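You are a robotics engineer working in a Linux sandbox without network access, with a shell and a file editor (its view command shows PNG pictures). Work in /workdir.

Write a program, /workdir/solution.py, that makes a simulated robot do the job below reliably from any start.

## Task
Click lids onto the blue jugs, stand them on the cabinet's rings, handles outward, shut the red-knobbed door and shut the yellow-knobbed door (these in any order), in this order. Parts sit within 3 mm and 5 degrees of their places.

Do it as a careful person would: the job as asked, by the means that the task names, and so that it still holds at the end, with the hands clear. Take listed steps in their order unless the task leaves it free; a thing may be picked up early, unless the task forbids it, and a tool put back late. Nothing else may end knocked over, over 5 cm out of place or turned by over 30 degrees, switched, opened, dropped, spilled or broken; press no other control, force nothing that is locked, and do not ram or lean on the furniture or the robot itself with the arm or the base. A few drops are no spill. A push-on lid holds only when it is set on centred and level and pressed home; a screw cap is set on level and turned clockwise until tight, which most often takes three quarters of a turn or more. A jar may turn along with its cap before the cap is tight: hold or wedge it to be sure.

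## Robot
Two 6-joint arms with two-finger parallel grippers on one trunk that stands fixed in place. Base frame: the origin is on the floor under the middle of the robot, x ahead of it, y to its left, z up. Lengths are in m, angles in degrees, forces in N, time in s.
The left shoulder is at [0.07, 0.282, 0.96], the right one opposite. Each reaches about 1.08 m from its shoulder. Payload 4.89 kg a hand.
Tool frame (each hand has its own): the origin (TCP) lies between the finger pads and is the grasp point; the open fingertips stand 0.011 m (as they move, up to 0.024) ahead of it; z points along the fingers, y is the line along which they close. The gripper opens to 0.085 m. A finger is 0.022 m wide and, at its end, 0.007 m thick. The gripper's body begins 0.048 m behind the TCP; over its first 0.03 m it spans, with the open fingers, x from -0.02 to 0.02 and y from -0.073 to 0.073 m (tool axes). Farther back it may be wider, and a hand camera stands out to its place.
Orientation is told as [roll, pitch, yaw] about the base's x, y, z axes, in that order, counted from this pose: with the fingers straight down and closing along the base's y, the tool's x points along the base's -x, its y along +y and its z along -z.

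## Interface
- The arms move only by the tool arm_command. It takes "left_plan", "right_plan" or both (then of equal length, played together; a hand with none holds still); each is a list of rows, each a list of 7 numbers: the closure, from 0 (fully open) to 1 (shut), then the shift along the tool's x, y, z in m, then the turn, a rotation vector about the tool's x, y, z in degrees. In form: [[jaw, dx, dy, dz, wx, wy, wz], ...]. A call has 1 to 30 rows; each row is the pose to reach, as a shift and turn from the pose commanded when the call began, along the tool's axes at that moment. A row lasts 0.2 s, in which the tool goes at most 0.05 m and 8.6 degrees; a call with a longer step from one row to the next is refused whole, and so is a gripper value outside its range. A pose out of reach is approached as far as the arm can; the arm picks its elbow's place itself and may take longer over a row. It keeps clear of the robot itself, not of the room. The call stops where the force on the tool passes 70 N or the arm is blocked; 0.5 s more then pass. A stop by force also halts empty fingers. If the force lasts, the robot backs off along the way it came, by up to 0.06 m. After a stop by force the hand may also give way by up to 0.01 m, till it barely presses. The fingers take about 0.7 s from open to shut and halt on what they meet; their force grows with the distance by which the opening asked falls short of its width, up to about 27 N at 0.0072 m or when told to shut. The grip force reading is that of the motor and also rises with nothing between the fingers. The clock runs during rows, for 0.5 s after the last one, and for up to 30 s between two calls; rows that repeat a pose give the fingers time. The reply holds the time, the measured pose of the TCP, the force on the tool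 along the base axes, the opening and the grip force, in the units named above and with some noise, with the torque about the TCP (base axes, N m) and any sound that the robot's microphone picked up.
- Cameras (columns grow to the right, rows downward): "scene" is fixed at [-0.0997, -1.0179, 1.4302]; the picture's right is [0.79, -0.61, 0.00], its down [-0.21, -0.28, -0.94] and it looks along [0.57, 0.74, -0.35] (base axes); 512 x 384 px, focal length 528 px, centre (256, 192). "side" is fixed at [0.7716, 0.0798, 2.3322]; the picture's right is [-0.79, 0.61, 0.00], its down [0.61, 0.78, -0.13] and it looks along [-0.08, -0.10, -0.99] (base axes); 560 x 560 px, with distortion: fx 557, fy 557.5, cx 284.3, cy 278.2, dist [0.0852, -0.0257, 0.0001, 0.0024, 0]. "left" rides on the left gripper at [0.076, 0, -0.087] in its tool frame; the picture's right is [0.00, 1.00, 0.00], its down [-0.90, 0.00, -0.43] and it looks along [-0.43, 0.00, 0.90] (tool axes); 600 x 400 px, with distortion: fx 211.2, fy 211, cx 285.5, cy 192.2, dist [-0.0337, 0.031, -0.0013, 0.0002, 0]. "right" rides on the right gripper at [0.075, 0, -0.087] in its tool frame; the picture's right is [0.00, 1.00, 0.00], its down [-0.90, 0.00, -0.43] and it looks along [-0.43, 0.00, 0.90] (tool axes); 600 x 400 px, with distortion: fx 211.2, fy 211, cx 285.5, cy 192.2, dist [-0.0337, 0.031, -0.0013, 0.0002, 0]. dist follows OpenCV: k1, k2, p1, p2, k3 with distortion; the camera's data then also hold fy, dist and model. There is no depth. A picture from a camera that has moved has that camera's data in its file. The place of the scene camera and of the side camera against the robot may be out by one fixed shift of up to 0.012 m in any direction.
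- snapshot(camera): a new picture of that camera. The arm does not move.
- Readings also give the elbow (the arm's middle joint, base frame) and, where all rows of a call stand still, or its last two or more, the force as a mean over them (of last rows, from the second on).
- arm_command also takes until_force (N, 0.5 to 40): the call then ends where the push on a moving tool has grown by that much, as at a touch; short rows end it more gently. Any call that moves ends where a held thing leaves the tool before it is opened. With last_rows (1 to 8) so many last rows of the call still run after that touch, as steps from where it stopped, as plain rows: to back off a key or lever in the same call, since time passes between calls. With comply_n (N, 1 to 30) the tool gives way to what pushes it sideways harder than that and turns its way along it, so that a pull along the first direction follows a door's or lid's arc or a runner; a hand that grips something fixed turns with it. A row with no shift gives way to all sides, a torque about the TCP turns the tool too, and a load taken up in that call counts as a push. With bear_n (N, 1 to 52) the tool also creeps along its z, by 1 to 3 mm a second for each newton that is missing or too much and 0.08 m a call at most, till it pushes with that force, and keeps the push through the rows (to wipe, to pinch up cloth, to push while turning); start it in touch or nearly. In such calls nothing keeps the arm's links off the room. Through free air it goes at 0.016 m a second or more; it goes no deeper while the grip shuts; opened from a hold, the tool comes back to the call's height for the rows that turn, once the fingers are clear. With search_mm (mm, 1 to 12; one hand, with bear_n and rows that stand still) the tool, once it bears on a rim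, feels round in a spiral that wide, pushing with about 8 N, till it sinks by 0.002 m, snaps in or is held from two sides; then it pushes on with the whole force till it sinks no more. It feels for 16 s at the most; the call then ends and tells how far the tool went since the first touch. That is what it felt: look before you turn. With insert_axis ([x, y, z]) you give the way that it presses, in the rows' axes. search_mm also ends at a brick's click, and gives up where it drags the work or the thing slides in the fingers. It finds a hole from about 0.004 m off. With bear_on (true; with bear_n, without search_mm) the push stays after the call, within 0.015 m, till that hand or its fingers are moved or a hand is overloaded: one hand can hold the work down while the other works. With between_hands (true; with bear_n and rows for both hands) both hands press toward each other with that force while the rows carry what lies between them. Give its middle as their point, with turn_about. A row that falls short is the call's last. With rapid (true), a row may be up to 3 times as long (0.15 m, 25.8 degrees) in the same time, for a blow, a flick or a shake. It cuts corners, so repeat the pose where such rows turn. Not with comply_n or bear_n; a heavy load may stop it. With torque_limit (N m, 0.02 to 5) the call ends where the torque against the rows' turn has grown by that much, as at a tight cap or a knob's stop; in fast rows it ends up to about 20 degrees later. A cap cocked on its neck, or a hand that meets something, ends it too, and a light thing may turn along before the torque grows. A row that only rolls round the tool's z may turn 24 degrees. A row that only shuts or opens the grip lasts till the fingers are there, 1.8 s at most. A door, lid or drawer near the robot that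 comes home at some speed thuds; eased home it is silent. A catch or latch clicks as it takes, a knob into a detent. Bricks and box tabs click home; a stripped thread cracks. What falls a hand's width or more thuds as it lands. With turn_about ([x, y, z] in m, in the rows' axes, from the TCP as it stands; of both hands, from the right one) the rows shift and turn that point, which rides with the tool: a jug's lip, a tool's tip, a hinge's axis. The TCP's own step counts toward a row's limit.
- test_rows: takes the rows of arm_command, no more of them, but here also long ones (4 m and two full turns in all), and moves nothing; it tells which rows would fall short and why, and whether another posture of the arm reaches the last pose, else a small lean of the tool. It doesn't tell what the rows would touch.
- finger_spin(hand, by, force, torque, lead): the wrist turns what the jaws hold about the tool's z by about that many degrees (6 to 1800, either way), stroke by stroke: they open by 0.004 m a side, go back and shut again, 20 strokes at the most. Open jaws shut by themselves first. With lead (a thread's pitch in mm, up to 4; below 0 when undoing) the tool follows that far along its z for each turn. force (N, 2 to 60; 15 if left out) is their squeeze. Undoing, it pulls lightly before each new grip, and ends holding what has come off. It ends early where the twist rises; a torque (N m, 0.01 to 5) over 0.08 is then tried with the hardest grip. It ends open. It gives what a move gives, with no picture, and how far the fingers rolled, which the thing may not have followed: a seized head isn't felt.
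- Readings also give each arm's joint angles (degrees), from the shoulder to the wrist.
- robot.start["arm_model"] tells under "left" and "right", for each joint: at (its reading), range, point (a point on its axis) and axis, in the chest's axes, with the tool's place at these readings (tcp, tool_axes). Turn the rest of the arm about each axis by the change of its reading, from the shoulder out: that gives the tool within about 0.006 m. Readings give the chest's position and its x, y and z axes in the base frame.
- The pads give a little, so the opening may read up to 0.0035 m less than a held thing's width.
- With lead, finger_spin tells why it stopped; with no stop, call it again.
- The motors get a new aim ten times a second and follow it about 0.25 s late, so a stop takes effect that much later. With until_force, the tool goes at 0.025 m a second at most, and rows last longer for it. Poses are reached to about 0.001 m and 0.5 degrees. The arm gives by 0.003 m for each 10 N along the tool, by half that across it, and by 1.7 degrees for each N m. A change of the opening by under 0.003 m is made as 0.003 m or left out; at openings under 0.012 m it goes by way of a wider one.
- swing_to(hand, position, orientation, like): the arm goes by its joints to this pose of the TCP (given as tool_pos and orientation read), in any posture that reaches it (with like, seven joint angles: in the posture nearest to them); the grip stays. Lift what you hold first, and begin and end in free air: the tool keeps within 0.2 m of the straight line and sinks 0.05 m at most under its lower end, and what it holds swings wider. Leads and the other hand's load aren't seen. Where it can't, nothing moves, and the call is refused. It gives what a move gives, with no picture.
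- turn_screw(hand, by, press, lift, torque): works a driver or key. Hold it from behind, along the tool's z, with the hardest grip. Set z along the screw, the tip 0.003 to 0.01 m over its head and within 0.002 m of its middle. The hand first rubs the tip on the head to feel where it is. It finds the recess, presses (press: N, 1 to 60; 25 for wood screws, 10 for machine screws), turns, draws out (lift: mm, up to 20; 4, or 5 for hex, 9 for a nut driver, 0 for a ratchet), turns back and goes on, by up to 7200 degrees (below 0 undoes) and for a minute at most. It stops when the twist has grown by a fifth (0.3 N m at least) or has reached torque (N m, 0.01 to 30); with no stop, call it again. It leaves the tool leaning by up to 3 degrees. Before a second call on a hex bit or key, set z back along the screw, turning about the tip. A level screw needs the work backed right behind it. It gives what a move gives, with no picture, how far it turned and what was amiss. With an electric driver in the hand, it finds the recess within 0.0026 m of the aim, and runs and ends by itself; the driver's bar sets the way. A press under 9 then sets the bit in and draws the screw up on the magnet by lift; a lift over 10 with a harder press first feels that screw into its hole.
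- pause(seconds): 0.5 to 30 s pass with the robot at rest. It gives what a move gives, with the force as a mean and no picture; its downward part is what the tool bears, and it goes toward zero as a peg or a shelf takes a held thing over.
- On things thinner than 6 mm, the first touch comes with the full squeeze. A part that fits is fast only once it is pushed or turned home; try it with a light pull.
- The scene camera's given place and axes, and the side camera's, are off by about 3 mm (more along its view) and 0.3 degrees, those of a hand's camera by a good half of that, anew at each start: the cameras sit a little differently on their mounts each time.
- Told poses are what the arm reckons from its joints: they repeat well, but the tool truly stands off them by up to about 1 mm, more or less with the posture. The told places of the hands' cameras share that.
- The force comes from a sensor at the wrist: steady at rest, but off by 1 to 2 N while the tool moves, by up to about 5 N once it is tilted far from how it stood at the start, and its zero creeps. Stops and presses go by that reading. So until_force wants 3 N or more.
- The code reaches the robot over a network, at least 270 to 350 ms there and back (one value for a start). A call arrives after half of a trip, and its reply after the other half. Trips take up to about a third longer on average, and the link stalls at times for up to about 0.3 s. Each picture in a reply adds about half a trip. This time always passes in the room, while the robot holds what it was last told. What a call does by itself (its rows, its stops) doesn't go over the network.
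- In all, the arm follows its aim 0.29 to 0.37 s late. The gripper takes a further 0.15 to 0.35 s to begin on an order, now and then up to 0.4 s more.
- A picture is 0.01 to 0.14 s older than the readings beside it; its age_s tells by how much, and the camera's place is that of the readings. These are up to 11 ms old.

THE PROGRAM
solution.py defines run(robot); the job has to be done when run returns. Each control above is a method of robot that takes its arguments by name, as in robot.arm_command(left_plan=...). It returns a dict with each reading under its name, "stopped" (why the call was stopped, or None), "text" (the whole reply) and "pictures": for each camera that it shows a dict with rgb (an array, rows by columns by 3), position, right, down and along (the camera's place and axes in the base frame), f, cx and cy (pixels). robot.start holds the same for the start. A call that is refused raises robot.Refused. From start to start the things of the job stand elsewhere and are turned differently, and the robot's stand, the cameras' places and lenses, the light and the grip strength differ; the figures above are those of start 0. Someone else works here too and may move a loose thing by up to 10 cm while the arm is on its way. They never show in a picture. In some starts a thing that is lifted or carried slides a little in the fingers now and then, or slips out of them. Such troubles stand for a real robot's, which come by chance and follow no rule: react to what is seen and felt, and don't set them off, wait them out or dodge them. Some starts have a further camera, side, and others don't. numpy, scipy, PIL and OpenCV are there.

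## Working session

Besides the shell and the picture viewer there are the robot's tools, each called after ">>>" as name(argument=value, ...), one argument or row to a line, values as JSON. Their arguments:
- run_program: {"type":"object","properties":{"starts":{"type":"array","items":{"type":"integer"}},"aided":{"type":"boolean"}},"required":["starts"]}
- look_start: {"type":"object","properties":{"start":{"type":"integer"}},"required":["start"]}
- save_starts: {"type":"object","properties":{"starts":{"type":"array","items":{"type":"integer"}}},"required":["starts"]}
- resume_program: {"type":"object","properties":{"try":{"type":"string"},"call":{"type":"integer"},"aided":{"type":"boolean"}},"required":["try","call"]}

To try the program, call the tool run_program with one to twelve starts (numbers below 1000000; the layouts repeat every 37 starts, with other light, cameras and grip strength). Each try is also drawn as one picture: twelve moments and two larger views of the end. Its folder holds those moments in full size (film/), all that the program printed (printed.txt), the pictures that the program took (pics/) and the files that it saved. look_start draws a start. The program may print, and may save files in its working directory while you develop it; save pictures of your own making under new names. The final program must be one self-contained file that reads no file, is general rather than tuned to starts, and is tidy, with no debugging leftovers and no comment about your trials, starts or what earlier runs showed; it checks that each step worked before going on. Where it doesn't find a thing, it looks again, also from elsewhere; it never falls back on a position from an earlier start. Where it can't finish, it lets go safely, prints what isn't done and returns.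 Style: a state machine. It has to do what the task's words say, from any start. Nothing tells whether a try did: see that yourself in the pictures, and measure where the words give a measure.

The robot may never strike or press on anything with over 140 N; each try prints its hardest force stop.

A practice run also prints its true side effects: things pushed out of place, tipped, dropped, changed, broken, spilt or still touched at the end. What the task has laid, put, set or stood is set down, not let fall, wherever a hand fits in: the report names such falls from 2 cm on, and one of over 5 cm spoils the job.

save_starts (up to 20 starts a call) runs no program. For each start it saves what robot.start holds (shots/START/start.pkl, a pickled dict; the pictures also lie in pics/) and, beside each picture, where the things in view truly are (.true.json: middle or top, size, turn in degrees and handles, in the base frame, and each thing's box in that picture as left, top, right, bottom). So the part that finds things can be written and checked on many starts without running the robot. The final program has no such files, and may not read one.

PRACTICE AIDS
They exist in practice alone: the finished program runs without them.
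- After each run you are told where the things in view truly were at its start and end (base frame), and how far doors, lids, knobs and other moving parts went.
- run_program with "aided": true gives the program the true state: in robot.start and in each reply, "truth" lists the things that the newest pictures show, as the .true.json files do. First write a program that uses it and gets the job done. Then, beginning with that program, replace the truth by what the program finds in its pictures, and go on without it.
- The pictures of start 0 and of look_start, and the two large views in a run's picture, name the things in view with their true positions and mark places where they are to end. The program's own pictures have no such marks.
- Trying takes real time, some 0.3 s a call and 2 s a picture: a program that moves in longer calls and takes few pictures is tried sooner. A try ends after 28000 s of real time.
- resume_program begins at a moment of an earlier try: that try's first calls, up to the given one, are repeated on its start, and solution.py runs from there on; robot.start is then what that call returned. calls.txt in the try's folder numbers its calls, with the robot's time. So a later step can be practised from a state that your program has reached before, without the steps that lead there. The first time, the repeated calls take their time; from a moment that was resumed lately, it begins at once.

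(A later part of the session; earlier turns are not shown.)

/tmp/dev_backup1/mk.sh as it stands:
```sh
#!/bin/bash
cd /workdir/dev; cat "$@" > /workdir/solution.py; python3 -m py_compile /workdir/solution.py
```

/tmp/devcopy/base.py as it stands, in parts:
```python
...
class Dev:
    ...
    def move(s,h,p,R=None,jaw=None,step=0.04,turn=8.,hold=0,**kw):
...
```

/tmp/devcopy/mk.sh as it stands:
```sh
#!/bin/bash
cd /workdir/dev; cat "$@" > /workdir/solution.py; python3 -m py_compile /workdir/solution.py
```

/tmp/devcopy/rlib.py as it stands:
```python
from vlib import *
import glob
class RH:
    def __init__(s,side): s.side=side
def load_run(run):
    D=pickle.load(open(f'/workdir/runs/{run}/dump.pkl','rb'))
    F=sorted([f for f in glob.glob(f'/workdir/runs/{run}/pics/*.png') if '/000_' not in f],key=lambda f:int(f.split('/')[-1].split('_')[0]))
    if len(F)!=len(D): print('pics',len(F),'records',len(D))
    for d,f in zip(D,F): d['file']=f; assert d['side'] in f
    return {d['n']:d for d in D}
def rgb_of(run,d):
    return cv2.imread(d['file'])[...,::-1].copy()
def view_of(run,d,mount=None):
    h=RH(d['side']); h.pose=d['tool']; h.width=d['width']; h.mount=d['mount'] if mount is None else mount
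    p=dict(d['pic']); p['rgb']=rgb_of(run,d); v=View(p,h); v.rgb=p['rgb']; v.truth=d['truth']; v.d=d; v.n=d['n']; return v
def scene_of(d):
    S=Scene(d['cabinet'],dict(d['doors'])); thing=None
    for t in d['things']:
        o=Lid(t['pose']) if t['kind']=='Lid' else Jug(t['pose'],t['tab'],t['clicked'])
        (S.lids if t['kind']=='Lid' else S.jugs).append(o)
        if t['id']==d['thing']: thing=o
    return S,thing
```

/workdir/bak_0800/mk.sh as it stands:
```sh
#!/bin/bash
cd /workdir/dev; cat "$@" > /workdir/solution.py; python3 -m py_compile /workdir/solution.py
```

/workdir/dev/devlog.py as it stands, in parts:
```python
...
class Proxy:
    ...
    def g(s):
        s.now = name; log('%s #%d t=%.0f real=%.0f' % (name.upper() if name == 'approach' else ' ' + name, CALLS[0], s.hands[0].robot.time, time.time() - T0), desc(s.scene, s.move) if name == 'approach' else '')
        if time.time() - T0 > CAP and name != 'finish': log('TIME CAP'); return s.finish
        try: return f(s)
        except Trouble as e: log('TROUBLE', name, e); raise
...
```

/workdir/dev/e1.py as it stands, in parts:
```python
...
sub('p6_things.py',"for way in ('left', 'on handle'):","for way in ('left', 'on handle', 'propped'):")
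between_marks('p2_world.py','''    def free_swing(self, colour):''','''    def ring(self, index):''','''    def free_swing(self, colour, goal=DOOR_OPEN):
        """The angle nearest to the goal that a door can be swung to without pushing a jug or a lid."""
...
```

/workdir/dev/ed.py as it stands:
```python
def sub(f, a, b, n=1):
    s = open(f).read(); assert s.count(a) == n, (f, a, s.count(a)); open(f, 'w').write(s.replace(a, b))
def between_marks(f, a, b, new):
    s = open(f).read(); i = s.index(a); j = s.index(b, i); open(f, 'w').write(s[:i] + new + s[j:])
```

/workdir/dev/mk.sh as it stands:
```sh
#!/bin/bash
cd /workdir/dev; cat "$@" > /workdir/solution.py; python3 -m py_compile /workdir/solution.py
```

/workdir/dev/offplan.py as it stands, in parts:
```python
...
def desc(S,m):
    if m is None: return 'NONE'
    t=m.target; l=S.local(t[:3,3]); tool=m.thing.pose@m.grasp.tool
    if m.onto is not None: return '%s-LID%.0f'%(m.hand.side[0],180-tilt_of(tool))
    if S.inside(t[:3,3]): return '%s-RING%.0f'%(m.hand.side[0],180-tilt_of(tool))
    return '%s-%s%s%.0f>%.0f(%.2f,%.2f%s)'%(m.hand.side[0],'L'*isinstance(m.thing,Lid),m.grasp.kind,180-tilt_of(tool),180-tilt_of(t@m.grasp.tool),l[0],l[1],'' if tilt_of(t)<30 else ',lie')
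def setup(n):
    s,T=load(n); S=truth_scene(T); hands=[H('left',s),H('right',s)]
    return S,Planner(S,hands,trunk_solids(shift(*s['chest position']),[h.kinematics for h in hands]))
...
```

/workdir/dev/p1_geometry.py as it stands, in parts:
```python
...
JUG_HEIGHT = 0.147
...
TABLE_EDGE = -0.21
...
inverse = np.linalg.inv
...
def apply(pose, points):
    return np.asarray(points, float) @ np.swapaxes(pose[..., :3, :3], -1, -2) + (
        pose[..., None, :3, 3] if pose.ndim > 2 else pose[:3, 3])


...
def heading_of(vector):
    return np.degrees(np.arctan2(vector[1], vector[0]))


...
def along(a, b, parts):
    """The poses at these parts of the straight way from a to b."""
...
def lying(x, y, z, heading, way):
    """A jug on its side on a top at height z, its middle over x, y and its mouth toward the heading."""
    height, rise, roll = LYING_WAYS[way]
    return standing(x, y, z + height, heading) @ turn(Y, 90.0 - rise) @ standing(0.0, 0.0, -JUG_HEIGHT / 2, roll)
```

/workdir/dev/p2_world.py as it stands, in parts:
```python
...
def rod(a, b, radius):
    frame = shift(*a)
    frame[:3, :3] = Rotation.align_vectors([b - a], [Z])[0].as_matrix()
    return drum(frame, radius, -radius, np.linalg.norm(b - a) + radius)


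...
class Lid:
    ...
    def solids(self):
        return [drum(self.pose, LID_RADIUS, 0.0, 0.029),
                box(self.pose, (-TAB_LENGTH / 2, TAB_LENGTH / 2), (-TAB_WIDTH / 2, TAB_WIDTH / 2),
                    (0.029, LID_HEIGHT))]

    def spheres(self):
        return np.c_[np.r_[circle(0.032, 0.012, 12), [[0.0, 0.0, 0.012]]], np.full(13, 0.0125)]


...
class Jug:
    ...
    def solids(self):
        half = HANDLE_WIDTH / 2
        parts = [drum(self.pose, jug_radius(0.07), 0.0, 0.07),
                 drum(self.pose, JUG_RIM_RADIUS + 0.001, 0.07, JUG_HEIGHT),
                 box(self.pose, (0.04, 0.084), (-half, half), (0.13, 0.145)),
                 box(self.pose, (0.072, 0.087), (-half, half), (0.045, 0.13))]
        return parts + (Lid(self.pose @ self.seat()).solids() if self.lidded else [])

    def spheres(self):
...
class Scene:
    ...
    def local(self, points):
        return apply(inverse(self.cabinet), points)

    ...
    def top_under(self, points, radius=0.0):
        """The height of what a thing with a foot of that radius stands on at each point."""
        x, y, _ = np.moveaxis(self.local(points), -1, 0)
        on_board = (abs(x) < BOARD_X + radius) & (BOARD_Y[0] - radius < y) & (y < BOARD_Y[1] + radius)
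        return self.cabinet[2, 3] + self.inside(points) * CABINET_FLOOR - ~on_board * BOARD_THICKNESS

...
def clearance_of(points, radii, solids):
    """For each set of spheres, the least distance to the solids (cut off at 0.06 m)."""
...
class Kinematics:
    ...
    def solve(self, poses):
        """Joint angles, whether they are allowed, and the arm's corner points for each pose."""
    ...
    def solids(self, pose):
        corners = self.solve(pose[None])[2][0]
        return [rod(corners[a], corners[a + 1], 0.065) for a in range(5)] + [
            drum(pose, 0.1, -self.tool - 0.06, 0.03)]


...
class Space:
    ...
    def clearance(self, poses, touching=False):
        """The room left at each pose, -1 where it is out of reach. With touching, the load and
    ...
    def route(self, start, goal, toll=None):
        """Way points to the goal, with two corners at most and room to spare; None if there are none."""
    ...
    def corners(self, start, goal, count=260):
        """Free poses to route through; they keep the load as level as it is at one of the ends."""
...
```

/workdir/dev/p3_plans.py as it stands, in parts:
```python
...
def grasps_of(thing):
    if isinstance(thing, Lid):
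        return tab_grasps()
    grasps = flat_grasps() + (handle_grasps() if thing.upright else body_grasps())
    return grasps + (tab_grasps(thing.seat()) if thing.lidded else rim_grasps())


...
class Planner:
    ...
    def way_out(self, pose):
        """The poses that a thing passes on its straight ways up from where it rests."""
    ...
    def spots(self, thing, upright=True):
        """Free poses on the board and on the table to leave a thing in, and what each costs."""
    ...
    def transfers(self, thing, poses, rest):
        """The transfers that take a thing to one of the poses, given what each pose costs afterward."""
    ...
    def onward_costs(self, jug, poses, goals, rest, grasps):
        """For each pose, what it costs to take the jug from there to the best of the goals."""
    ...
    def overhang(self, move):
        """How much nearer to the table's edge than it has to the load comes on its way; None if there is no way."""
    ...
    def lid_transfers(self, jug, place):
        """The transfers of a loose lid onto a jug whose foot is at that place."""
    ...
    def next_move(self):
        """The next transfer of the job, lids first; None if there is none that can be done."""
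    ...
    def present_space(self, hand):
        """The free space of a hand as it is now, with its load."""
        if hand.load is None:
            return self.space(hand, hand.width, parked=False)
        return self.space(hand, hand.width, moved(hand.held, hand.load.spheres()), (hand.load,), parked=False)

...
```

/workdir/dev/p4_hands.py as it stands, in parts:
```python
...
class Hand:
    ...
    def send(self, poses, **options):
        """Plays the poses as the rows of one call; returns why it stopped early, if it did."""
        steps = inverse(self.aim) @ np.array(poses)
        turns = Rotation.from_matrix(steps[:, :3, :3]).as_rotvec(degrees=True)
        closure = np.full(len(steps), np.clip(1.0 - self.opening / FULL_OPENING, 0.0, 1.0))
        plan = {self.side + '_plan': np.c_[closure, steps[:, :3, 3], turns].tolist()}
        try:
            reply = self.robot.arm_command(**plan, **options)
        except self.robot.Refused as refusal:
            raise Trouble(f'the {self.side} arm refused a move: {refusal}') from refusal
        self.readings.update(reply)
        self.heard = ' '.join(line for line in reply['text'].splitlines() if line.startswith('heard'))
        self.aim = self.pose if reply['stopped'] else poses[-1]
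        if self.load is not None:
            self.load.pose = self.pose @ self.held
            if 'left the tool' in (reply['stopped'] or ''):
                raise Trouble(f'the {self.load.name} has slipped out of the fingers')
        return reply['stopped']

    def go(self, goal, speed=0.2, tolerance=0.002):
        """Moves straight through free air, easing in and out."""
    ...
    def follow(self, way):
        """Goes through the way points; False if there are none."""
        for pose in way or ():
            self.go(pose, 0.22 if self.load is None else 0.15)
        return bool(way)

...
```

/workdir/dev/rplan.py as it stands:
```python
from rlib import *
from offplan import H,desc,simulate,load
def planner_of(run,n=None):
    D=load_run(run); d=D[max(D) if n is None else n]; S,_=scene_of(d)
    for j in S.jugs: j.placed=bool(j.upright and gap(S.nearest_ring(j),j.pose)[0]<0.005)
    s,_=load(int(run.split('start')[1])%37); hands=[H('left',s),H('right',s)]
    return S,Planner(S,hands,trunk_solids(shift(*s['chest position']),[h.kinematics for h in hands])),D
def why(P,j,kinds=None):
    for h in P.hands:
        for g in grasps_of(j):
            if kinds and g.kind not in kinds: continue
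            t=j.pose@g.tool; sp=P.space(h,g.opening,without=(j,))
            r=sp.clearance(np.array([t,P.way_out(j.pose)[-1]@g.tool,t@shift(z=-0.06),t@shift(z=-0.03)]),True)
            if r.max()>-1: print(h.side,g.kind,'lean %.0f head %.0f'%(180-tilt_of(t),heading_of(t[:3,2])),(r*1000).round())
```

```bash
cd /workdir/dev; cat > q21.py <<'EOF'
from rplan import *
np.set_printoptions(precision=3, suppress=True, linewidth=200)
S,P,D=planner_of('022_start185',144 if 144 in load_run('022_start185') else None)
print(sorted(D)[-8:])
ns=sorted(D)
S,P,D=planner_of('022_start185',[n for n in ns if n>140][0])
j=[j for j in S.jugs if not j.upright][0]
print(S.local(j.middle),j.pose, S.doors, [S.local(l.middle) for l in S.lids],[S.local(l.middle) for l in S.jugs])
why(P,j)
t=time.time()
poses,costs=P.spots(j)
places, place_of = np.unique(poses[:, :3, 3].round(4), axis=0, return_inverse=True)
seating = [min([move.cost for move in P.lid_transfers(j, place)] + [np.inf]) for place in places]
for p,s in zip(places,seating): print(S.local(p),s)
rest = costs + np.array(seating)[place_of.ravel()] / 2
M=sorted(P.transfers(j,poses,rest),key=lambda m:m.cost)
print(len(M))
for m in M[:30]: print(desc(S,m),'%.2f'%m.cost,P.overhang(m))
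print(desc(S,P.next_move()))
EOF
python3 q21.py
```

```text
[126, 128, 130, 140, 145, 147, 150, 153]
[ 0.549 -0.028  0.027] [[-0.47   0.241  0.849  1.051]
 [-0.798  0.295 -0.525 -0.283]
 [-0.377 -0.925  0.053  0.746]
 [ 0.     0.     0.     1.   ]] {'red': 110.384024109036, 'yellow': 109.77766408004787} [array([-0.127, -0.064,  0.025])] [array([-0.35 , -0.067,  0.073]), array([-0.276,  0.115,  0.073]), array([ 0.549, -0.028,  0.027])]
right flat lean 64 head -19 [-23.  -5.  -8. -22.]
right flat lean 52 head -12 [-2. 27. 33. 14.]
right flat lean 39 head -1 [33. 33. 47. 41.]
right flat lean 28 head 18 [-1000. -1000.    14.    12.]
right flat lean 64 head -19 [-10.  12.  21.   8.]
right flat lean 52 head -12 [32. 46. 57. 43.]
right flat lean 39 head -1 [33. 33. 23. 28.]
right flat lean 28 head 18 [-1000. -1000.    16.    12.]
right body lean 48 head -32 [-35. -49. -49. -52.]
right body lean 48 head -32 [-35. -49. -49. -52.]
right body lean 71 head -32 [-1000. -1000.   -49.   -50.]
right body lean 71 head -32 [-1000. -1000.   -49.   -50.]
right body lean 33 head 8 [45. 51. 55. 50.]
right body lean 33 head 8 [45. 51. 55. 50.]
right body lean 52 head -12 [ -8. -13. -15. -16.]
right body lean 52 head -12 [ -8. -13. -15. -16.]
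right body lean 73 head -23 [-1000.   -49.   -47.   -56.]
right body lean 73 head -23 [-1000.   -49.   -47.   -56.]
right body lean 50 head 26 [46. 60. 60. 60.]
right body lean 50 head 26 [46. 60. 53. 60.]
right body lean 62 head 2 [ 3. 30. 35. 21.]
right body lean 62 head 2 [ 3. 30. 41. 26.]
right body lean 78 head -16 [-76. -57. -52. -67.]
right body lean 78 head -16 [-76. -57. -52. -67.]
[-0.56  -0.125 -0.012] inf
[-0.56  -0.06  -0.012] inf
[-0.49  -0.125 -0.012] 1.8277634306309922
[-0.49  -0.06  -0.012] 2.324689773744392
[-0.56   0.01  -0.012] inf
[-0.49   0.01  -0.012] inf
[-0.56   0.08  -0.012] inf
[-0.49   0.08  -0.012] inf
[ 0.    -0.085 -0.   ] 1.3518932887859318
[ 0.113 -0.085 -0.   ] 1.5335523802065358
[ 0.3  -0.06 -0.  ] inf
[ 0.37  -0.125 -0.   ] 2.1109002948652065
[ 0.37 -0.06 -0.  ] inf
[ 0.3   0.01 -0.  ] inf
[ 0.49  -0.125 -0.012] inf
[ 0.37  0.01 -0.  ] inf
[ 0.3   0.08 -0.  ] inf
[ 0.49  -0.06  -0.012] inf
[ 0.56  -0.125 -0.012] inf
[ 0.37  0.08 -0.  ] inf
[ 0.56  -0.06  -0.012] inf
[ 0.49   0.01  -0.012] inf
[ 0.56   0.01  -0.012] inf
[ 0.49   0.08  -0.012] inf
[ 0.56   0.08  -0.012] inf
0
r-flat39>41(-0.59,-0.06,lie)
```

```bash
cd /workdir/dev; cat > q22.py <<'EOF'
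from rplan import *
np.set_printoptions(precision=3, suppress=True, linewidth=200)
S,P,D=planner_of('022_start185',145)
m=P.next_move(); j=m.thing; hand=m.hand; d=D[153]
S2,th=scene_of(d); j.pose=th.pose
hand.aim=hand.pose=d['tool']; hand.load=j; hand.held=inverse(d['tool'])@j.pose; hand.width=d['width']
goal=P.way_out(m.target)[-1]@inverse(hand.held)
way=P.route(hand,goal)
pts=[hand.aim]+way
for a,b in zip(pts,pts[1:]):
    L=along(a,b,np.linspace(0,1,9)); ang,ok,c=hand.kinematics.solve(L)
    for p,q,r,cc in zip(L,ang,P.present_space(hand).clearance(L),c): print(p[:3,3],q.round(),'%.3f'%r, 'elbow',cc[2])
    print()
pickle.dump(way,open('way.pkl','wb'))
print(repr([np.round(w,5).tolist() for w in way]),file=open('way.txt','w'))
EOF
python3 q22.py
cat > exp9.py <<EOF


WAY = $(cat way.txt)
def run(robot):
    readings = dict(robot.start)
    class H(Hand):
        def __init__(s): s.robot, s.side, s.readings, s.opening, s.load = robot, 'right', readings, 0.0, None
    h = H()
    rep = robot.pause(seconds=0.5); readings.update(rep); h.aim = h.pose
    class Pr:
        Refused = robot.Refused
        def arm_command(s, **k):
            r = robot.arm_command(**k); print(r['text'][:1100]); print(); return r
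    h.robot = Pr()
    try: h.follow([np.array(w) for w in WAY]) if False else [h.go(np.array(w), 0.15) for w in WAY]
    except Trouble as t: print(t)
EOF
./mk.sh p[1-6]_*.py exp9.py
```

```text
[ 1.073 -0.394  0.771] [ -7.  77.  37. 154.  85.  31.] 0.029 elbow [ 0.471 -0.472  1.055]
[ 1.057 -0.372  0.806] [ -7.  71.  45. 155.  82.  27.] 0.053 elbow [ 0.459 -0.469  1.099]
[ 1.041 -0.351  0.841] [ -7.  66.  50. 154.  78.  23.] 0.060 elbow [ 0.445 -0.465  1.135]
[ 1.024 -0.329  0.876] [ -6.  61.  54. 152.  75.  18.] 0.060 elbow [ 0.429 -0.461  1.167]
[ 1.008 -0.308  0.911] [ -6.  57.  57. 150.  71.  14.] 0.060 elbow [ 0.413 -0.457  1.194]
[ 0.992 -0.286  0.946] [ -6.  53.  59. 146.  68.   9.] 0.060 elbow [ 0.397 -0.453  1.217]
[ 0.975 -0.264  0.981] [ -5.  49.  59. 142.  65.   5.] 0.052 elbow [ 0.382 -0.448  1.236]
[ 0.959 -0.243  1.016] [ -4.  47.  59. 137.  62.  -0.] 0.038 elbow [ 0.367 -0.444  1.253]
[ 0.943 -0.221  1.051] [ -4.  44.  58. 130.  60.  -5.] 0.052 elbow [ 0.355 -0.439  1.265]

[ 0.943 -0.221  1.051] [ -4.  44.  58. 130.  60.  -5.] 0.052 elbow [ 0.355 -0.439  1.265]
[ 0.873 -0.144  1.053] [  2.  36.  71. 139.  63.   1.] 0.046 elbow [ 0.311 -0.41   1.303]
[ 0.803 -0.067  1.055] [  9.  31.  81. 146.  66.   7.] 0.049 elbow [ 0.274 -0.385  1.326]
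[0.733 0.011 1.057] [ 17.  27.  87. 151.  71.  14.] 0.051 elbow [ 0.245 -0.362  1.338]
[0.663 0.088 1.059] [ 26.  26.  89. 154.  77.  22.] 0.053 elbow [ 0.224 -0.339  1.344]
[0.593 0.165 1.061] [ 36.  26.  89. 155.  83.  29.] 0.057 elbow [ 0.211 -0.311  1.342]
[0.523 0.242 1.063] [ 45.  28.  85. 154.  89.  36.] 0.060 elbow [ 0.202 -0.277  1.334]
[0.453 0.32  1.065] [ 54.  33.  78. 151.  95.  43.] 0.059 elbow [ 0.194 -0.234  1.318]
[0.383 0.397 1.067] [ 62.  39.  67. 146. 100.  49.] 0.038 elbow [ 0.183 -0.183  1.291]

[0.383 0.397 1.067] [ 62.  39.  67. 146. 100.  49.] 0.038 elbow [ 0.183 -0.183  1.291]
[0.383 0.397 1.029] [ 62.  40.  70. 150. 100.  49.] 0.036 elbow [ 0.188 -0.175  1.283]
[0.383 0.397 0.992] [ 62.  43.  72. 154. 100.  49.] 0.034 elbow [ 0.193 -0.165  1.273]
[0.383 0.397 0.954] [ 62.  45.  74. 159. 100.  49.] 0.029 elbow [ 0.199 -0.154  1.261]
[0.383 0.397 0.917] [ 62.  48.  75. 162. 100.  49.] 0.026 elbow [ 0.205 -0.142  1.247]
[0.383 0.397 0.879] [ 62.  51.  76. 166. 100.  49.] 0.022 elbow [ 0.212 -0.129  1.23 ]
[0.383 0.397 0.842] [ 62.  54.  76. 170. 100.  49.] 0.021 elbow [ 0.219 -0.116  1.211]
[0.383 0.397 0.804] [ 62.  57.  76. 173. 100.  49.] 0.017 elbow [ 0.225 -0.103  1.19 ]
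[0.383 0.397 0.767] [ 62.  61.  75. 176. 100.  49.] 0.013 elbow [ 0.232 -0.091  1.167]
```

>>> resume_program(
  try="022_start185",
  call=153,
  aided=true,
)

```text
start 185: the program ran to its end; ended at 501 s after 6 calls; force stops 0; side effects: blue jug is still touched; picture: runs/023_start185/film.png
truly, at the start (base frame, m): small blue jug middle [0.615, 0.367, 0.796], turned -101.0 degrees; small blue jug middle [0.433, 0.279, 0.796], turned -65.0 degrees; small blue jug middle [1.103, -0.334, 0.744], turned 49.0 degrees; blue lid middle [0.574, 0.093, 0.745], turned -75.0 degrees; blue lid middle [0.663, 0.005, 0.745], turned -35.0 degrees; blue lid middle [0.751, -0.083, 0.745], turned 5.0 degrees; red-knobbed door middle [0.526, 0.186, 0.851], turned to 112.0 degrees (shut 0.0, open 120.0); yellow-knobbed door middle [0.843, -0.131, 0.851], turned to 112.0 degrees (shut 0.0, open 120.0); jug cabinet middle [0.8, 0.143, 0.849], turned -45.0 degrees
truly, at the end (base frame, m): small blue jug middle [0.614, 0.367, 0.796], turned -101.0 degrees; small blue jug middle [0.433, 0.28, 0.796], turned -65.0 degrees; small blue jug middle [0.359, 0.459, 0.772], turned 94.0 degrees; blue lid middle [0.611, 0.132, 0.745], turned -74.0 degrees; blue lid middle [0.632, 0.364, 0.873], turned -70.0 degrees; blue lid middle [0.449, 0.288, 0.873], turned 11.0 degrees; red-knobbed door middle [0.526, 0.186, 0.851], turned to 112.0 degrees (shut 0.0, open 120.0); yellow-knobbed door middle [0.843, -0.131, 0.851], turned to 112.0 degrees (shut 0.0, open 120.0); mango sample bottle middle [0.521, 0.33, 0.498], turned -60.0 degrees; tea towel middle [0.534, 0.762, 0.733], its own corners [[0.459, 0.865, 0.711], [0.454, 0.747, 0.711], [0.619,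 0.791, 0.711], [0.598, 0.778, 0.731]], 19% lying open; teal gift box left inner wall middle [0.573, 0.187, 0.453], turned to 0.0 degrees (shut 90.0, open 0.0); plastic cup middle [0.799, 0.488, 0.76], turned -55.0 degrees; teal gift box left wall top middle [0.592, 0.168, 0.453], turned to 0.0 degrees (shut 90.0, open 0.0)
truly, parts that move: red-knobbed door turns from 0 (shut) to 120 (open) degrees: 112 at the start, 112 to 112 on the way, 112 at the end; yellow-knobbed door turns from 0 (shut) to 120 (open) degrees: 112 at the start, 112 to 112 on the way, 112 at the end; left glass door turns from 0 (shut) to 95 (open) degrees: 0 at the start, 0 to 0 on the way, 0 at the end; teal gift box left front ear turns from 90 (shut) to 0 (open) degrees: 0 at the start, 0 to 0 on the way, 0 at the end; teal gift box left outer wall turns from 90 (shut) to 0 (open) degrees: 0 at the start, 0 to 0 on the way, 0 at the end; teal gift box left wall top turns from 90 (shut) to 0 (open) degrees: 0 at the start, 0 to 0 on the way, 0 at the end; teal gift box left inner wall turns from 90 (shut) to 0 (open) degrees: 0 at the start, 0 to 0 on the way, 0 at the end; teal gift box front wall turns from 90 (shut) to 0 (open) degrees: 0 at the start, 0 to 0 on the way, 0 at the end
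ght joints allow a turn about the tool's z of: [150.0, -190.0]
chest position: [0.0, 0.0001, 0.9597]
chest axes: [[1.0, 0.0, 0.0], [0.0, 1.0, 0.0], [0.0, 0.0, 1.0]]

time: 495.4
left_tool_pos: [0.4194, 0.5589, 1.199]
left_orientation: [-0.1, 0.1, 15.0]
left_ft_force: [-0.9, -0.5, -0.8]
left_ft_torque: [0.07, -0.1, -0.02]
left_gripper_width: 0.0396
left_grip_force: 0.1
left_joint angles: [-41.5, -16.8, 0.0, 95.9, 78.9, 89.9, -26.5]
left_elbow: [-0.0269, 0.3331, 1.367]
right_tool_pos: [0.3832, 0.3967, 1.0634]
right_orientation: [27.8, -31.3, 1.5]
right_ft_force: [-1.0, 2.3, -1.8]
right_ft_torque: [-0.21, -0.25, -0.2]
right_gripper_width: 0.0089
right_grip_force: 42.9
right_joint angles: [62.4, 39.0, 0.0, 67.0, 145.8, 100.1, 49.3]
right_elbow: [0.1768, -0.18, 1.2909]
right joints allow a turn about the tool's z of: [120.0, -220.0]
chest position: [0.0, 0.0001, 0.9597]
chest axes: [[1.0, 0.0, 0.0], [0.0, 1.0, 0.0], [0.0, 0.0, 1.0]]

time: 497.0
left_tool_pos: [0.4194, 0.5589, 1.199]
left_orientation: [-0.1, 0.1, 15.0]
left_ft_force: [-1.1, -0.8, -0.8]
left_ft_torque: [0.13, -0.14, -0.02]
left_gripper_width: 0.0396
left_grip_force: 0.1
left_joint angles: [-41.5, -16.8, 0.0, 95.9, 78.9, 90.0, -26.5]
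left_elbow: [-0.0269, 0.3331, 1.367]
right_tool_pos: [0.3821, 0.3965, 1.0676]
right_orientation: [27.8, -31.3, 1.5]
right_ft_force: [-0.7, 2.1, -1.7]
right_ft_torque: [-0.19, -0.22, -0.19]
right_gripper_width: 0.0089
right_grip_force: 42.7
right_joint angles: [62.5, 38.8, 0.0, 66.7, 145.3, 100.2, 49.4]
right_elbow: [0.1771, -0.181, 1.291]
right joints allow a turn about the tool's z of: [120.0, -220.0]
chest position: [0.0, 0.0001, 0.9597]
chest axes: [[1.0, 0.0, 0.0], [0.0, 1.0, 0.0], [0.0, 0.0, 1.0]]

time: 501.2
left_tool_pos: [0.4194, 0.5589, 1.199]
left_orientation: [-0.1, 0.1, 15.0]
left_ft_force: [-0.7, -0.5, -0.8]
left_ft_torque: [0.08, -0.08, -0.01]
left_gripper_width: 0.0396
left_grip_force: 0.0
left_joint angles: [-41.5, -16.8, 0.0, 95.9, 78.9, 90.0, -26.5]
left_elbow: [-0.0269, 0.3331, 1.367]
right_tool_pos: [0.3826, 0.396, 0.7676]
right_orientation: [27.8, -31.3, 1.5]
right_ft_force: [-1.3, 2.3, -1.7]
right_ft_torque: [-0.22, -0.27, -0.21]
right_gripper_width: 0.0089
right_grip_force: 43.1
right_joint angles: [62.4, 60.7, 0.0, 75.2, 175.7, 100.1, 49.4]
right_elbow: [0.225, -0.088, 1.1679]
right joints allow a turn about the tool's z of: [120.0, -220.0]
chest position: [0.0, 0.0001, 0.9597]
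chest axes: [[1.0, 0.0, 0.0], [0.0, 1.0, 0.0], [0.0, 0.0, 1.0]]
```

```bash
cd /workdir/dev; cat > /workdir/solution.py <<'EOF'
def run(robot):
    print(robot.start['text'][:1500]); print(robot.start['stopped'])
EOF
```

```text
(no output)
```

>>> resume_program(
  try="022_start185",
  call=157,
)

```text
start 185: the program ran to its end; ended at 499 s after 0 calls; force stops 0; side effects: blue jug is still touched; picture: runs/024_start185/film.png
truly, at the start (base frame, m): small blue jug middle [0.615, 0.367, 0.796], turned -101.0 degrees; small blue jug middle [0.433, 0.279, 0.796], turned -65.0 degrees; small blue jug middle [1.103, -0.334, 0.744], turned 49.0 degrees; blue lid middle [0.574, 0.093, 0.745], turned -75.0 degrees; blue lid middle [0.663, 0.005, 0.745], turned -35.0 degrees; blue lid middle [0.751, -0.083, 0.745], turned 5.0 degrees; red-knobbed door middle [0.526, 0.186, 0.851], turned to 112.0 degrees (shut 0.0, open 120.0); yellow-knobbed door middle [0.843, -0.131, 0.851], turned to 112.0 degrees (shut 0.0, open 120.0); jug cabinet middle [0.8, 0.143, 0.849], turned -45.0 degrees
truly, at the end (base frame, m): small blue jug middle [0.614, 0.367, 0.796], turned -101.0 degrees; small blue jug middle [0.433, 0.28, 0.796], turned -65.0 degrees; small blue jug middle [0.359, 0.459, 0.788], turned 94.0 degrees; blue lid middle [0.611, 0.132, 0.745], turned -74.0 degrees; blue lid middle [0.632, 0.364, 0.873], turned -70.0 degrees; blue lid middle [0.449, 0.288, 0.873], turned 11.0 degrees; red-knobbed door middle [0.526, 0.186, 0.851], turned to 112.0 degrees (shut 0.0, open 120.0); yellow-knobbed door middle [0.843, -0.131, 0.851], turned to 112.0 degrees (shut 0.0, open 120.0); mango sample bottle middle [0.521, 0.33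, 0.498], turned -60.0 degrees; tea towel middle [0.534, 0.762, 0.733], its own corners [[0.459, 0.865, 0.711], [0.454, 0.747, 0.711], [0.619, 0.791, 0.711], [0.598, 0.778, 0.731]], 19% lying open; plastic cup middle [0.799, 0.488, 0.76], turned -55.0 degrees; teal gift box left inner wall middle [0.573, 0.187, 0.453], turned to 0.0 degrees (shut 90.0, open 0.0)
truly, parts that move: red-knobbed door turns from 0 (shut) to 120 (open) degrees: 112 at the start, 112 to 112 on the way, 112 at the end; yellow-knobbed door turns from 0 (shut) to 120 (open) degrees: 112 at the start, 112 to 112 on the way, 112 at the end; teal gift box left inner wall turns from 90 (shut) to 0 (open) degrees: 0 at the start, 0 to 0 on the way, 0 at the end
time: 498.8
left_tool_pos: [0.4193, 0.5592, 1.1991]
left_orientation: [-0.1, 0.1, 15.0]
left_ft_force: [-0.7, -0.6, -0.9]
left_ft_torque: [0.07, -0.08, 0.02]
left_gripper_width: 0.0396
left_grip_force: 0.0
left_joint angles: [-41.5, -16.8, 0.0, 95.9, 78.9, 90.0, -26.5]
left_elbow: [-0.027, 0.3331, 1.3669]
right_tool_pos: [0.3823, 0.396, 0.784]
right_orientation: [26.7, -31.2, 1.7]
right_ft_force: [-1.6, 3.0, -0.9]
right_ft_torque: [-0.35, -0.27, -0.28]
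right_gripper_width: 0.0089
right_grip_force: 42.8
right_joint angles: [62.6, 59.0, 0.0, 75.1, 173.0, 100.8, 49.6]
right_elbow: [0.221, -0.093, 1.179]
right hand out of reach, approached as far as the arm can: row 12 (row 12: the arm would meet the other arm; short by 0.004 m and 0.0 degrees)
right joints allow a turn about the tool's z of: [120.0, -220.0]
chest position: [0.0, 0.0001, 0.9597]
chest axes: [[1.0, 0.0, 0.0], [0.0, 1.0, 0.0], [0.0, 0.0, 1.0]]
None
```

```bash
cd /workdir/dev; cat cover.py cover2.py truth.py; cat > q23.py <<'EOF'
from offplan import *
np.set_printoptions(precision=3, suppress=True, linewidth=200)
for n in range(37):
    S,P=setup(n)
    ly=[j for j in S.jugs if not j.upright]
    print(n,S.cabinet[:2,3],round(heading_of(S.cabinet[:3,0])),P.hands[0].kinematics.base,[(S.local(j.middle)[:2],round(heading_of((inverse(S.cabinet)@j.pose)[:3,2])),round((inverse(S.cabinet)@j.pose)[2,1],1)) for j in ly], [S.local(j.middle)[:2] for j in S.jugs if j.upright])
EOF
python3 q23.py
```

```text
from offplan import *
def random_lying(S,rng,lidded):
    while True:
        u,v=rng.uniform(-0.6,0.6),rng.uniform(-0.17,0.2)
        p=apply(S.cabinet,(u,v,0)); j=Jug(lying(p[0],p[1],S.top_under(p,0.03),rng.uniform(-180,180),rng.choice(['left','right'])),rng.uniform(-90,90) if lidded else None,lidded)
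        sp=moved(j.pose,j.spheres())
        if clearance_of(sp[None,:,:3],sp[:,3],[s for s in S.solids() if not s.support])[0]>0: return j,u,v
def cases(N,seed=0):
    rng=np.random.default_rng(seed)
    for k in range(N):
        n=k%37; S,P=setup(n); lidded=bool(rng.random()<0.75)
        S.jugs.pop(rng.integers(3))
        if lidded:
            S.lids=[]
            free=list(rng.permutation(3))
            for j in S.jugs:
                j.tab=rng.uniform(-90,90); j.clicked=True
                if rng.random()<0.5 or not j.upright: j.pose=S.ring(free.pop()); j.placed=True
        j,u,v=random_lying(S,rng,lidded); S.jugs.append(j)
        yield n,S,P,j,u,v
if __name__=='__main__':
    R=[]
    for n,S,P,j,u,v in cases(int(sys.argv[1])):
        G=grasps_of(j); kinds=set()
        for h in P.hands: kinds|={g.kind for g,p in zip(G,P.prices(h,j,G,j.pose)[0]) if p<np.inf}
        d=min(np.linalg.norm((j.middle-h.kinematics.base)[:2]) for h in P.hands)
        zone='inside' if S.inside(j.middle) else 'front' if abs(u)<0.24 else 'far' if d>0.9 else 'left' if u<0 else 'right'
        R.append((zone,j.lidded,kinds))
    for z in ('left','front','inside','right','far'):
        for l in (False,True):
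            r=[k for a,b,k in R if a==z and b==l]
            if r: print(z,'lidded' if l else 'open',len(r),'any %.0f%%'%(100*np.mean([bool(k) for k in r])),dict(Counter(x for k in r for x in k)))
from cover import *
N,part,parts=map(int,sys.argv[1:4]); only=set(map(int,sys.argv[4:]))
for k,(n,S,P,j,u,v) in enumerate(cases(N)):
    if k%parts!=part or (only and k not in only): continue
    if not j.lidded and not only: continue
    t=time.time(); d=min(np.linalg.norm((j.middle-h.kinematics.base)[:2]) for h in P.hands)
    for o in S.jugs:
        if o is not j and not o.placed: S.jugs=[x for x in S.jugs if x is not o] if False else S.jugs
    out,ok=simulate(S,P)
    print(k,'L%d'%n,'(%.2f,%.2f) d%.2f'%(u,v,d),'OK' if ok else 'FAIL',len(out),'%.0fs'%(time.time()-t),*out,flush=True)
def truth_jug(t):
    c=np.array(t['centre']); hp=np.array(t['handles'][0])
    if t['tilt']<30:
        h=t['yaw']-90; a=c-0.0178*turn(Z,h)[:3,0]
        return standing(a[0],a[1],round(c[2]-0.0735,4)-0.0005,h)
    best=None
    for side in LYING_WAYS:
        for h in t['yaw']-90+np.arange(-20,20,0.5):
            P=lying(0,0,0.71,h,side); cc=apply(P,[0.0178,0,0.0735]); hh=apply(P,[0.0805,0,0.093])
            e=np.linalg.norm(((hh-cc)-(hp-c)))+0.001*max(0,abs(wrap(h-(t['yaw']-90)))-15)
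            if best is None or e<best[0]: best=(e,shift(*(c-cc)[:2])@P,side,h,cc[2],hh[2])
    return best[1]
def truth_scene(T):
    D={t['name']:t for t in T}
    r=np.array(D['red-knobbed door']['pivot']);y=np.array(D['yellow-knobbed door']['pivot'])
    S=Scene(standing(*((r+y)/2),round(heading_of(y-r))))
    S.doors={'red':D['red-knobbed door']['now'],'yellow':D['yellow-knobbed door']['now']}
    S.jugs=[Jug(truth_jug(t)) for t in T if t['name']=='small blue jug']
    S.lids=[Lid(standing(*t['centre'][:2],t['centre'][2]-0.023,t['yaw']+90)) for t in T if t['name']=='blue lid']
    return S
0 [0.744 0.086] -45 [0.06 0.42 0.96] [(array([ 0.547, -0.028]), 13, np.float64(-0.9))] [array([-0.275,  0.117]), array([-0.35 , -0.067])]
1 [ 0.779 -0.02 ] -45 [0.06 0.42 0.96] [] [array([-0.345,  0.127]), array([-0.396, -0.022]), array([ 0.414, -0.   ])]
2 [0.744 0.086] -45 [0.06 0.42 0.96] [] [array([-0.309,  0.073]), array([-0.345, -0.136]), array([ 0.405, -0.065])]
3 [0.815 0.086] -45 [0.06 0.42 0.96] [] [array([-0.285,  0.123]), array([-0.33 , -0.151]), array([ 0.433, -0.056])]
4 [0.779 0.051] -45 [0.06 0.42 0.96] [] [array([-0.264,  0.069]), array([-0.396, -0.101]), array([ 0.335, -0.075])]
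5 [0.744 0.015] -45 [0.06 0.42 0.96] [] [array([-0.295,  0.026]), array([-0.417, -0.112]), array([ 0.367, -0.106])]
6 [ 0.708 -0.09 ] -45 [0.06 0.42 0.96] [] [array([-0.406,  0.124]), array([-0.35 , -0.067]), array([ 0.411, -0.029])]
7 [0.744 0.015] -45 [0.06 0.42 0.96] [] [array([-0.407,  0.122]), array([-0.364, -0.094]), array([ 0.354, -0.123])]
8 [0.815 0.086] -45 [0.06 0.42 0.96] [] [array([-0.305, -0.002]), array([-0.37 , -0.143]), array([ 0.424, -0.066])]
9 [0.744 0.015] -45 [0.06 0.42 0.96] [] [array([-0.328,  0.12 ]), array([-0.346, -0.148]), array([ 0.378, -0.127])]
10 [0.744 0.015] -45 [0.06 0.42 0.96] [] [array([-0.352,  0.12 ]), array([-0.302, -0.018]), array([0.263, 0.036])]
11 [ 0.708 -0.019] -45 [0.06 0.42 0.96] [(array([-0.546,  0.14 ]), 170, np.float64(0.9))] [array([-0.385, -0.149]), array([ 0.358, -0.076])]
12 [ 0.708 -0.02 ] -45 [0.06 0.42 0.96] [] [array([-0.377,  0.059]), array([-0.355, -0.111]), array([ 0.37 , -0.116])]
13 [0.815 0.015] -45 [0.06 0.42 0.96] [(array([-0.543, -0.108]), -167, np.float64(0.9))] [array([-0.357,  0.057]), array([ 0.379, -0.032])]
14 [ 0.779 -0.019] -45 [0.06 0.42 0.96] [] [array([-0.361,  0.099]), array([-0.35, -0.12]), array([ 0.4  , -0.053])]
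15 [ 0.779 -0.09 ] -45 [0.06 0.42 0.96] [] [array([-0.357,  0.125]), array([-0.381, -0.156]), array([ 0.422, -0.009])]
16 [ 0.787 -0.066] -90 [0.06 0.42 0.96] [(array([-0.544, -0.029]), 179, np.float64(0.9))] [array([-0.437,  0.053]), array([0.318, 0.029])]
17 [ 0.779 -0.02 ] -45 [0.06 0.42 0.96] [] [array([-0.392,  0.067]), array([-0.423, -0.121]), array([ 0.397, -0.129])]
18 [ 0.708 -0.019] -45 [0.06 0.42 0.96] [] [array([-0.344,  0.119]), array([-0.352, -0.136]), array([ 0.316, -0.037])]
19 [0.779 0.051] -45 [0.06 0.42 0.96] [] [array([-0.326,  0.07 ]), array([-0.395, -0.134]), array([ 0.386, -0.103])]
20 [0.779 0.051] -45 [0.06 0.42 0.96] [] [array([-0.412,  0.092]), array([-0.391, -0.042]), array([ 0.387, -0.013])]
21 [ 0.779 -0.019] -45 [0.06 0.42 0.96] [] [array([-0.28 ,  0.123]), array([-0.308, -0.018]), array([ 0.364, -0.082])]
22 [ 0.779 -0.019] -45 [0.06 0.42 0.96] [] [array([-0.391,  0.045]), array([-0.408, -0.127]), array([0.396, 0.028])]
23 [ 0.787 -0.066] -90 [0.06 0.42 0.96] [(array([-0.542,  0.042]), -180, np.float64(0.9))] [array([-0.411, -0.105]), array([ 0.346, -0.101])]
24 [0.779 0.122] -45 [0.06 0.42 0.96] [] [array([-0.409,  0.086]), array([-0.385, -0.124]), array([ 0.379, -0.031])]
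25 [0.779 0.051] -45 [0.06 0.42 0.96] [] [array([-0.414,  0.083]), array([-0.406, -0.103]), array([ 0.385, -0.113])]
26 [ 0.787 -0.065] -90 [0.06 0.42 0.96] [] [array([-0.383,  0.101]), array([-0.427, -0.074]), array([ 0.329, -0.012])]
27 [0.744 0.015] -45 [0.06 0.42 0.96] [] [array([-0.305,  0.07 ]), array([-0.406, -0.123]), array([ 0.381, -0.094])]
28 [ 0.708 -0.019] -45 [0.06 0.42 0.96] [(array([-0.532,  0.19 ]), 172, np.float64(-0.9))] [array([-0.343, -0.157]), array([ 0.383, -0.042])]
29 [ 0.708 -0.019] -45 [0.06 0.42 0.96] [] [array([-0.289,  0.117]), array([-0.418, -0.078]), array([ 0.353, -0.072])]
30 [ 0.708 -0.09 ] -45 [0.06 0.42 0.96] [] [array([-0.306,  0.064]), array([-0.386, -0.076]), array([ 0.404, -0.098])]
31 [0.744 0.086] -45 [0.06 0.42 0.96] [] [array([-0.421,  0.092]), array([-0.362, -0.13 ]), array([0.413, 0.006])]
32 [ 0.787 -0.066] -90 [0.06 0.42 0.96] [(array([-0.556,  0.065]), 180, np.float64(0.0)), (array([-0.553, -0.071]), 175, np.float64(0.9))] [array([0.391, 0.021])]
33 [0.744 0.015] -45 [0.06 0.42 0.96] [] [array([-0.324,  0.115]), array([-0.35 , -0.067]), array([0.319, 0.001])]
34 [ 0.787 -0.066] -90 [0.06 0.42 0.96] [(array([-0.548, -0.025]), 172, np.float64(-0.9))] [array([-0.283,  0.117]), array([0.367, 0.001])]
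35 [ 0.708 -0.09 ] -45 [0.06 0.42 0.96] [] [array([-0.382,  0.125]), array([-0.432, -0.149]), array([ 0.377, -0.037])]
36 [ 0.744 -0.126] -45 [0.06 0.42 0.96] [] [array([-0.403,  0.021]), array([-0.408, -0.154]), array([ 0.315, -0.003])]
```

```bash
cd /workdir/dev; python3 - <<'EOF'
from ed import *
sub('p4_hands.py',"""        self.aim = self.pose if reply['stopped'] else poses[-1]
""","""        self.aim = self.pose if reply['stopped'] or 'out of reach' in reply['text'] else poses[-1]
""")
sub('p2_world.py',"""        corners = self.solve(pose[None])[2][0]
        return [rod(corners[a], corners[a + 1], 0.065) for a in range(5)] + [""","""        corners = self.solve(pose[None])[2][0]
        return [rod(corners[a], corners[a + 1], 0.085) for a in range(5)] + [""")
EOF
grep -n "kinematics.solids" p*.py
cat > q24.py <<'EOF'
from rplan import *
np.set_printoptions(precision=2, suppress=True, linewidth=200)
S,P,D=planner_of('022_start185',145)
j=[j for j in S.jugs if not j.upright][0]
goals,rest=P.spots(j)
G=[g for g in grasps_of(j) if g.tool[2,2]<0.1]
for x in (0.3,0.34,0.52,0.55,0.58):
  for y in (-0.14,-0.1,-0.06,0.0,0.06):
    out=[]
    poses=[];lab=[]
    for h in range(-180,180,15):
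      for way in('left','right'):
        top=S.top_under(apply(S.cabinet,(x,y,0.)))
        pose=S.cabinet@lying(x,y,top-S.cabinet[2,3],h,way)
        feet = [(r, 0.0, hh) for r in (0.0, 0.095) for hh in (-0.01, JUG_HEIGHT + 0.01)]
        c=apply(pose,feet)
        if np.all(S.top_under(c)==top) and S.local(c)[:,1].min()>TABLE_EDGE+0.02: poses.append(pose); lab.append('%d%s'%(h,way[0]))
    if not poses: continue
    poses=np.array(poses); sp=j.spheres()
    room=clearance_of(apply(poses,sp[:,:3]),sp[:,3],[s for s in S.solids((j,)) if not s.support])
    on=P.onward_costs(j,poses,goals,rest,G)
    M=P.transfers(j,poses,on+np.where(room>0.022,0,np.inf))
    print(x,y,len(poses),'onward',[l for l,o in zip(lab,on) if o<np.inf],'moves',[(desc(S,m),round(m.cost,1)) for m in sorted(M,key=lambda m:m.cost)[:2]])
EOF
python3 q24.py
```

```text
p3_plans.py:113:        solids = self.scene.solids(without) + other.kinematics.solids(other.park if parked else other.pose)
p7_job.py:59:        arms = [solid for other in self.hands if other is not hand for solid in other.kinematics.solids(other.pose)]
0.3 -0.14 10 onward ['-180r', '-165r', '-150r', '-30l', '-15l', '150r', '165r'] moves []
0.3 -0.1 26 onward ['-165r', '-150r', '-135r', '-120r', '-105r', '-90l', '-90r', '-75l', '-60l', '-45l', '-30l', '-15l', '30l'] moves []
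0.3 -0.06 48 onward ['-165l', '-150r', '-135l', '-135r', '-120l', '-120r', '-105l', '-105r', '-90l', '-90r', '-75l', '-75r', '-60l', '-60r', '-45l', '-45r', '-30l', '-30r', '-15l', '-15r', '0r', '15l', '15r', '30l', '30r', '45r', '60r'] moves []
0.3 0.0 44 onward ['-150l', '-120l', '-120r', '-105l', '-105r', '-90l', '-90r', '-75l', '-75r', '-60l', '-60r', '-45l', '-45r', '-30l', '-30r', '-15l', '-15r', '0r', '15l', '15r', '30l', '30r', '45r'] moves []
0.3 0.06 33 onward ['-120l', '-105l', '-105r', '-90l', '-90r', '-75l', '-75r', '-60l', '-60r', '-30r', '-15r', '15l', '30r'] moves []
0.34 -0.14 6 onward ['-180r', '-165r', '-150r', '0l', '15l', '30l'] moves []
0.34 -0.1 16 onward ['-180r', '-165r', '-150r', '-135r', '-120r', '-105r', '-90l', '-90r', '0l', '15l', '30l'] moves []
0.34 -0.06 28 onward ['-180r', '-165r', '-150r', '-135r', '-120r', '-105r', '-90l', '-90r', '-75r', '-60r', '-45r', '-30r', '-15r', '0l', '0r', '15l', '30l'] moves []
0.34 0.0 28 onward ['-165r', '-150r', '-135r', '-120r', '-105r', '-90l', '-90r', '-75r', '-60r', '-45r', '-30r', '-15r', '0l', '0r', '15l'] moves []
0.34 0.06 23 onward ['-120r', '-105r', '-90l', '-90r', '-75r', '-60r', '-45r', '-30r', '-15r', '0l', '0r'] moves []
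0.52 -0.14 6 onward ['-180r', '-30l', '-15l', '150r', '165r'] moves []
0.52 -0.1 18 onward ['-180l', '-180r', '-90l', '-90r', '-75l', '-60l', '-45l', '-30l', '-15l', '0r', '135r', '150r', '165r'] moves [('r-flat39>41(0.45,-0.10,lie)', np.float64(5.9)), ('r-flat39>41(0.45,-0.10,lie)', np.float64(6.0))]
0.52 -0.06 28 onward ['-180l', '-180r', '-165l', '-150l', '-135l', '-120l', '-105l', '-90l', '-90r', '-75l', '-60l', '-45l', '-30l', '-15l', '0r', '150r', '165r'] moves [('r-flat39>41(0.45,-0.06,lie)', np.float64(5.8)), ('r-flat39>41(0.45,-0.06,lie)', np.float64(5.9))]
0.52 0.0 28 onward ['-180l', '-165l', '-150l', '-135l', '-120l', '-105l', '-90l', '-90r', '-75l', '-60l'] moves []
0.52 0.06 28 onward ['-165l', '-150l', '-135l', '-120l', '-105l', '-90l', '-90r', '-75l'] moves []
0.55 -0.14 10 onward ['-180r', '-165r', '-150r', '-30l', '150r', '165r'] moves []
0.55 -0.1 27 onward ['-180l', '-180r', '-165r', '-150r', '-120r', '-105r', '-90l', '-90r', '-75l', '-60l', '-45l', '-30l', '120r', '135r', '150r', '165r'] moves []
0.55 -0.06 46 onward ['-180l', '-180r', '-165l', '-165r', '-150l', '-150r', '-135l', '-120l', '-120r', '-105l', '-105r', '-90l', '-90r', '-75l', '-75r', '-60l', '-60r', '-45l', '-45r', '-30l', '-30r', '-15r', '120l', '135r', '150l', '150r', '165l', '165r'] moves [('r-flat39>41(0.48,-0.04,lie)', np.float64(5.5)), ('r-flat39>41(0.48,-0.04,lie)', np.float64(5.6))]
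0.55 0.0 46 onward ['-180l', '-165l', '-165r', '-150l', '-150r', '-135l', '-120l', '-120r', '-105l', '-105r', '-90l', '-90r', '-75l', '-75r', '-60r', '-45r', '-30r', '150l', '165l'] moves []
0.55 0.06 46 onward ['-165l', '-150l', '-150r', '-120l', '-120r', '-105l', '-105r', '-90l', '-90r', '-75r'] moves []
0.58 -0.14 10 onward ['-180r', '-165r', '-150r', '-30l', '150r', '165r'] moves []
0.58 -0.1 28 onward ['-180l', '-180r', '-165r', '-150r', '-135r', '-120r', '-105r', '-90l', '-90r', '-75l', '-60l', '-45l', '-30l', '120r', '135r', '150r'] moves []
0.58 -0.06 48 onward ['-180l', '-180r', '-165l', '-165r', '-150l', '-150r', '-135l', '-135r', '-120l', '-120r', '-105l', '-105r', '-90l', '-90r', '-75r', '-60r', '-45l', '-45r', '-30r', '105l', '120l', '135l', '150l', '165l'] moves []
0.58 0.0 48 onward ['-180l', '-165l', '-165r', '-150l', '-150r', '-135l', '-135r', '-120l', '-120r', '-105l', '-105r', '-90l', '-90r', '-75l', '-75r', '-60r', '165l'] moves []
0.58 0.06 48 onward [] moves []
```

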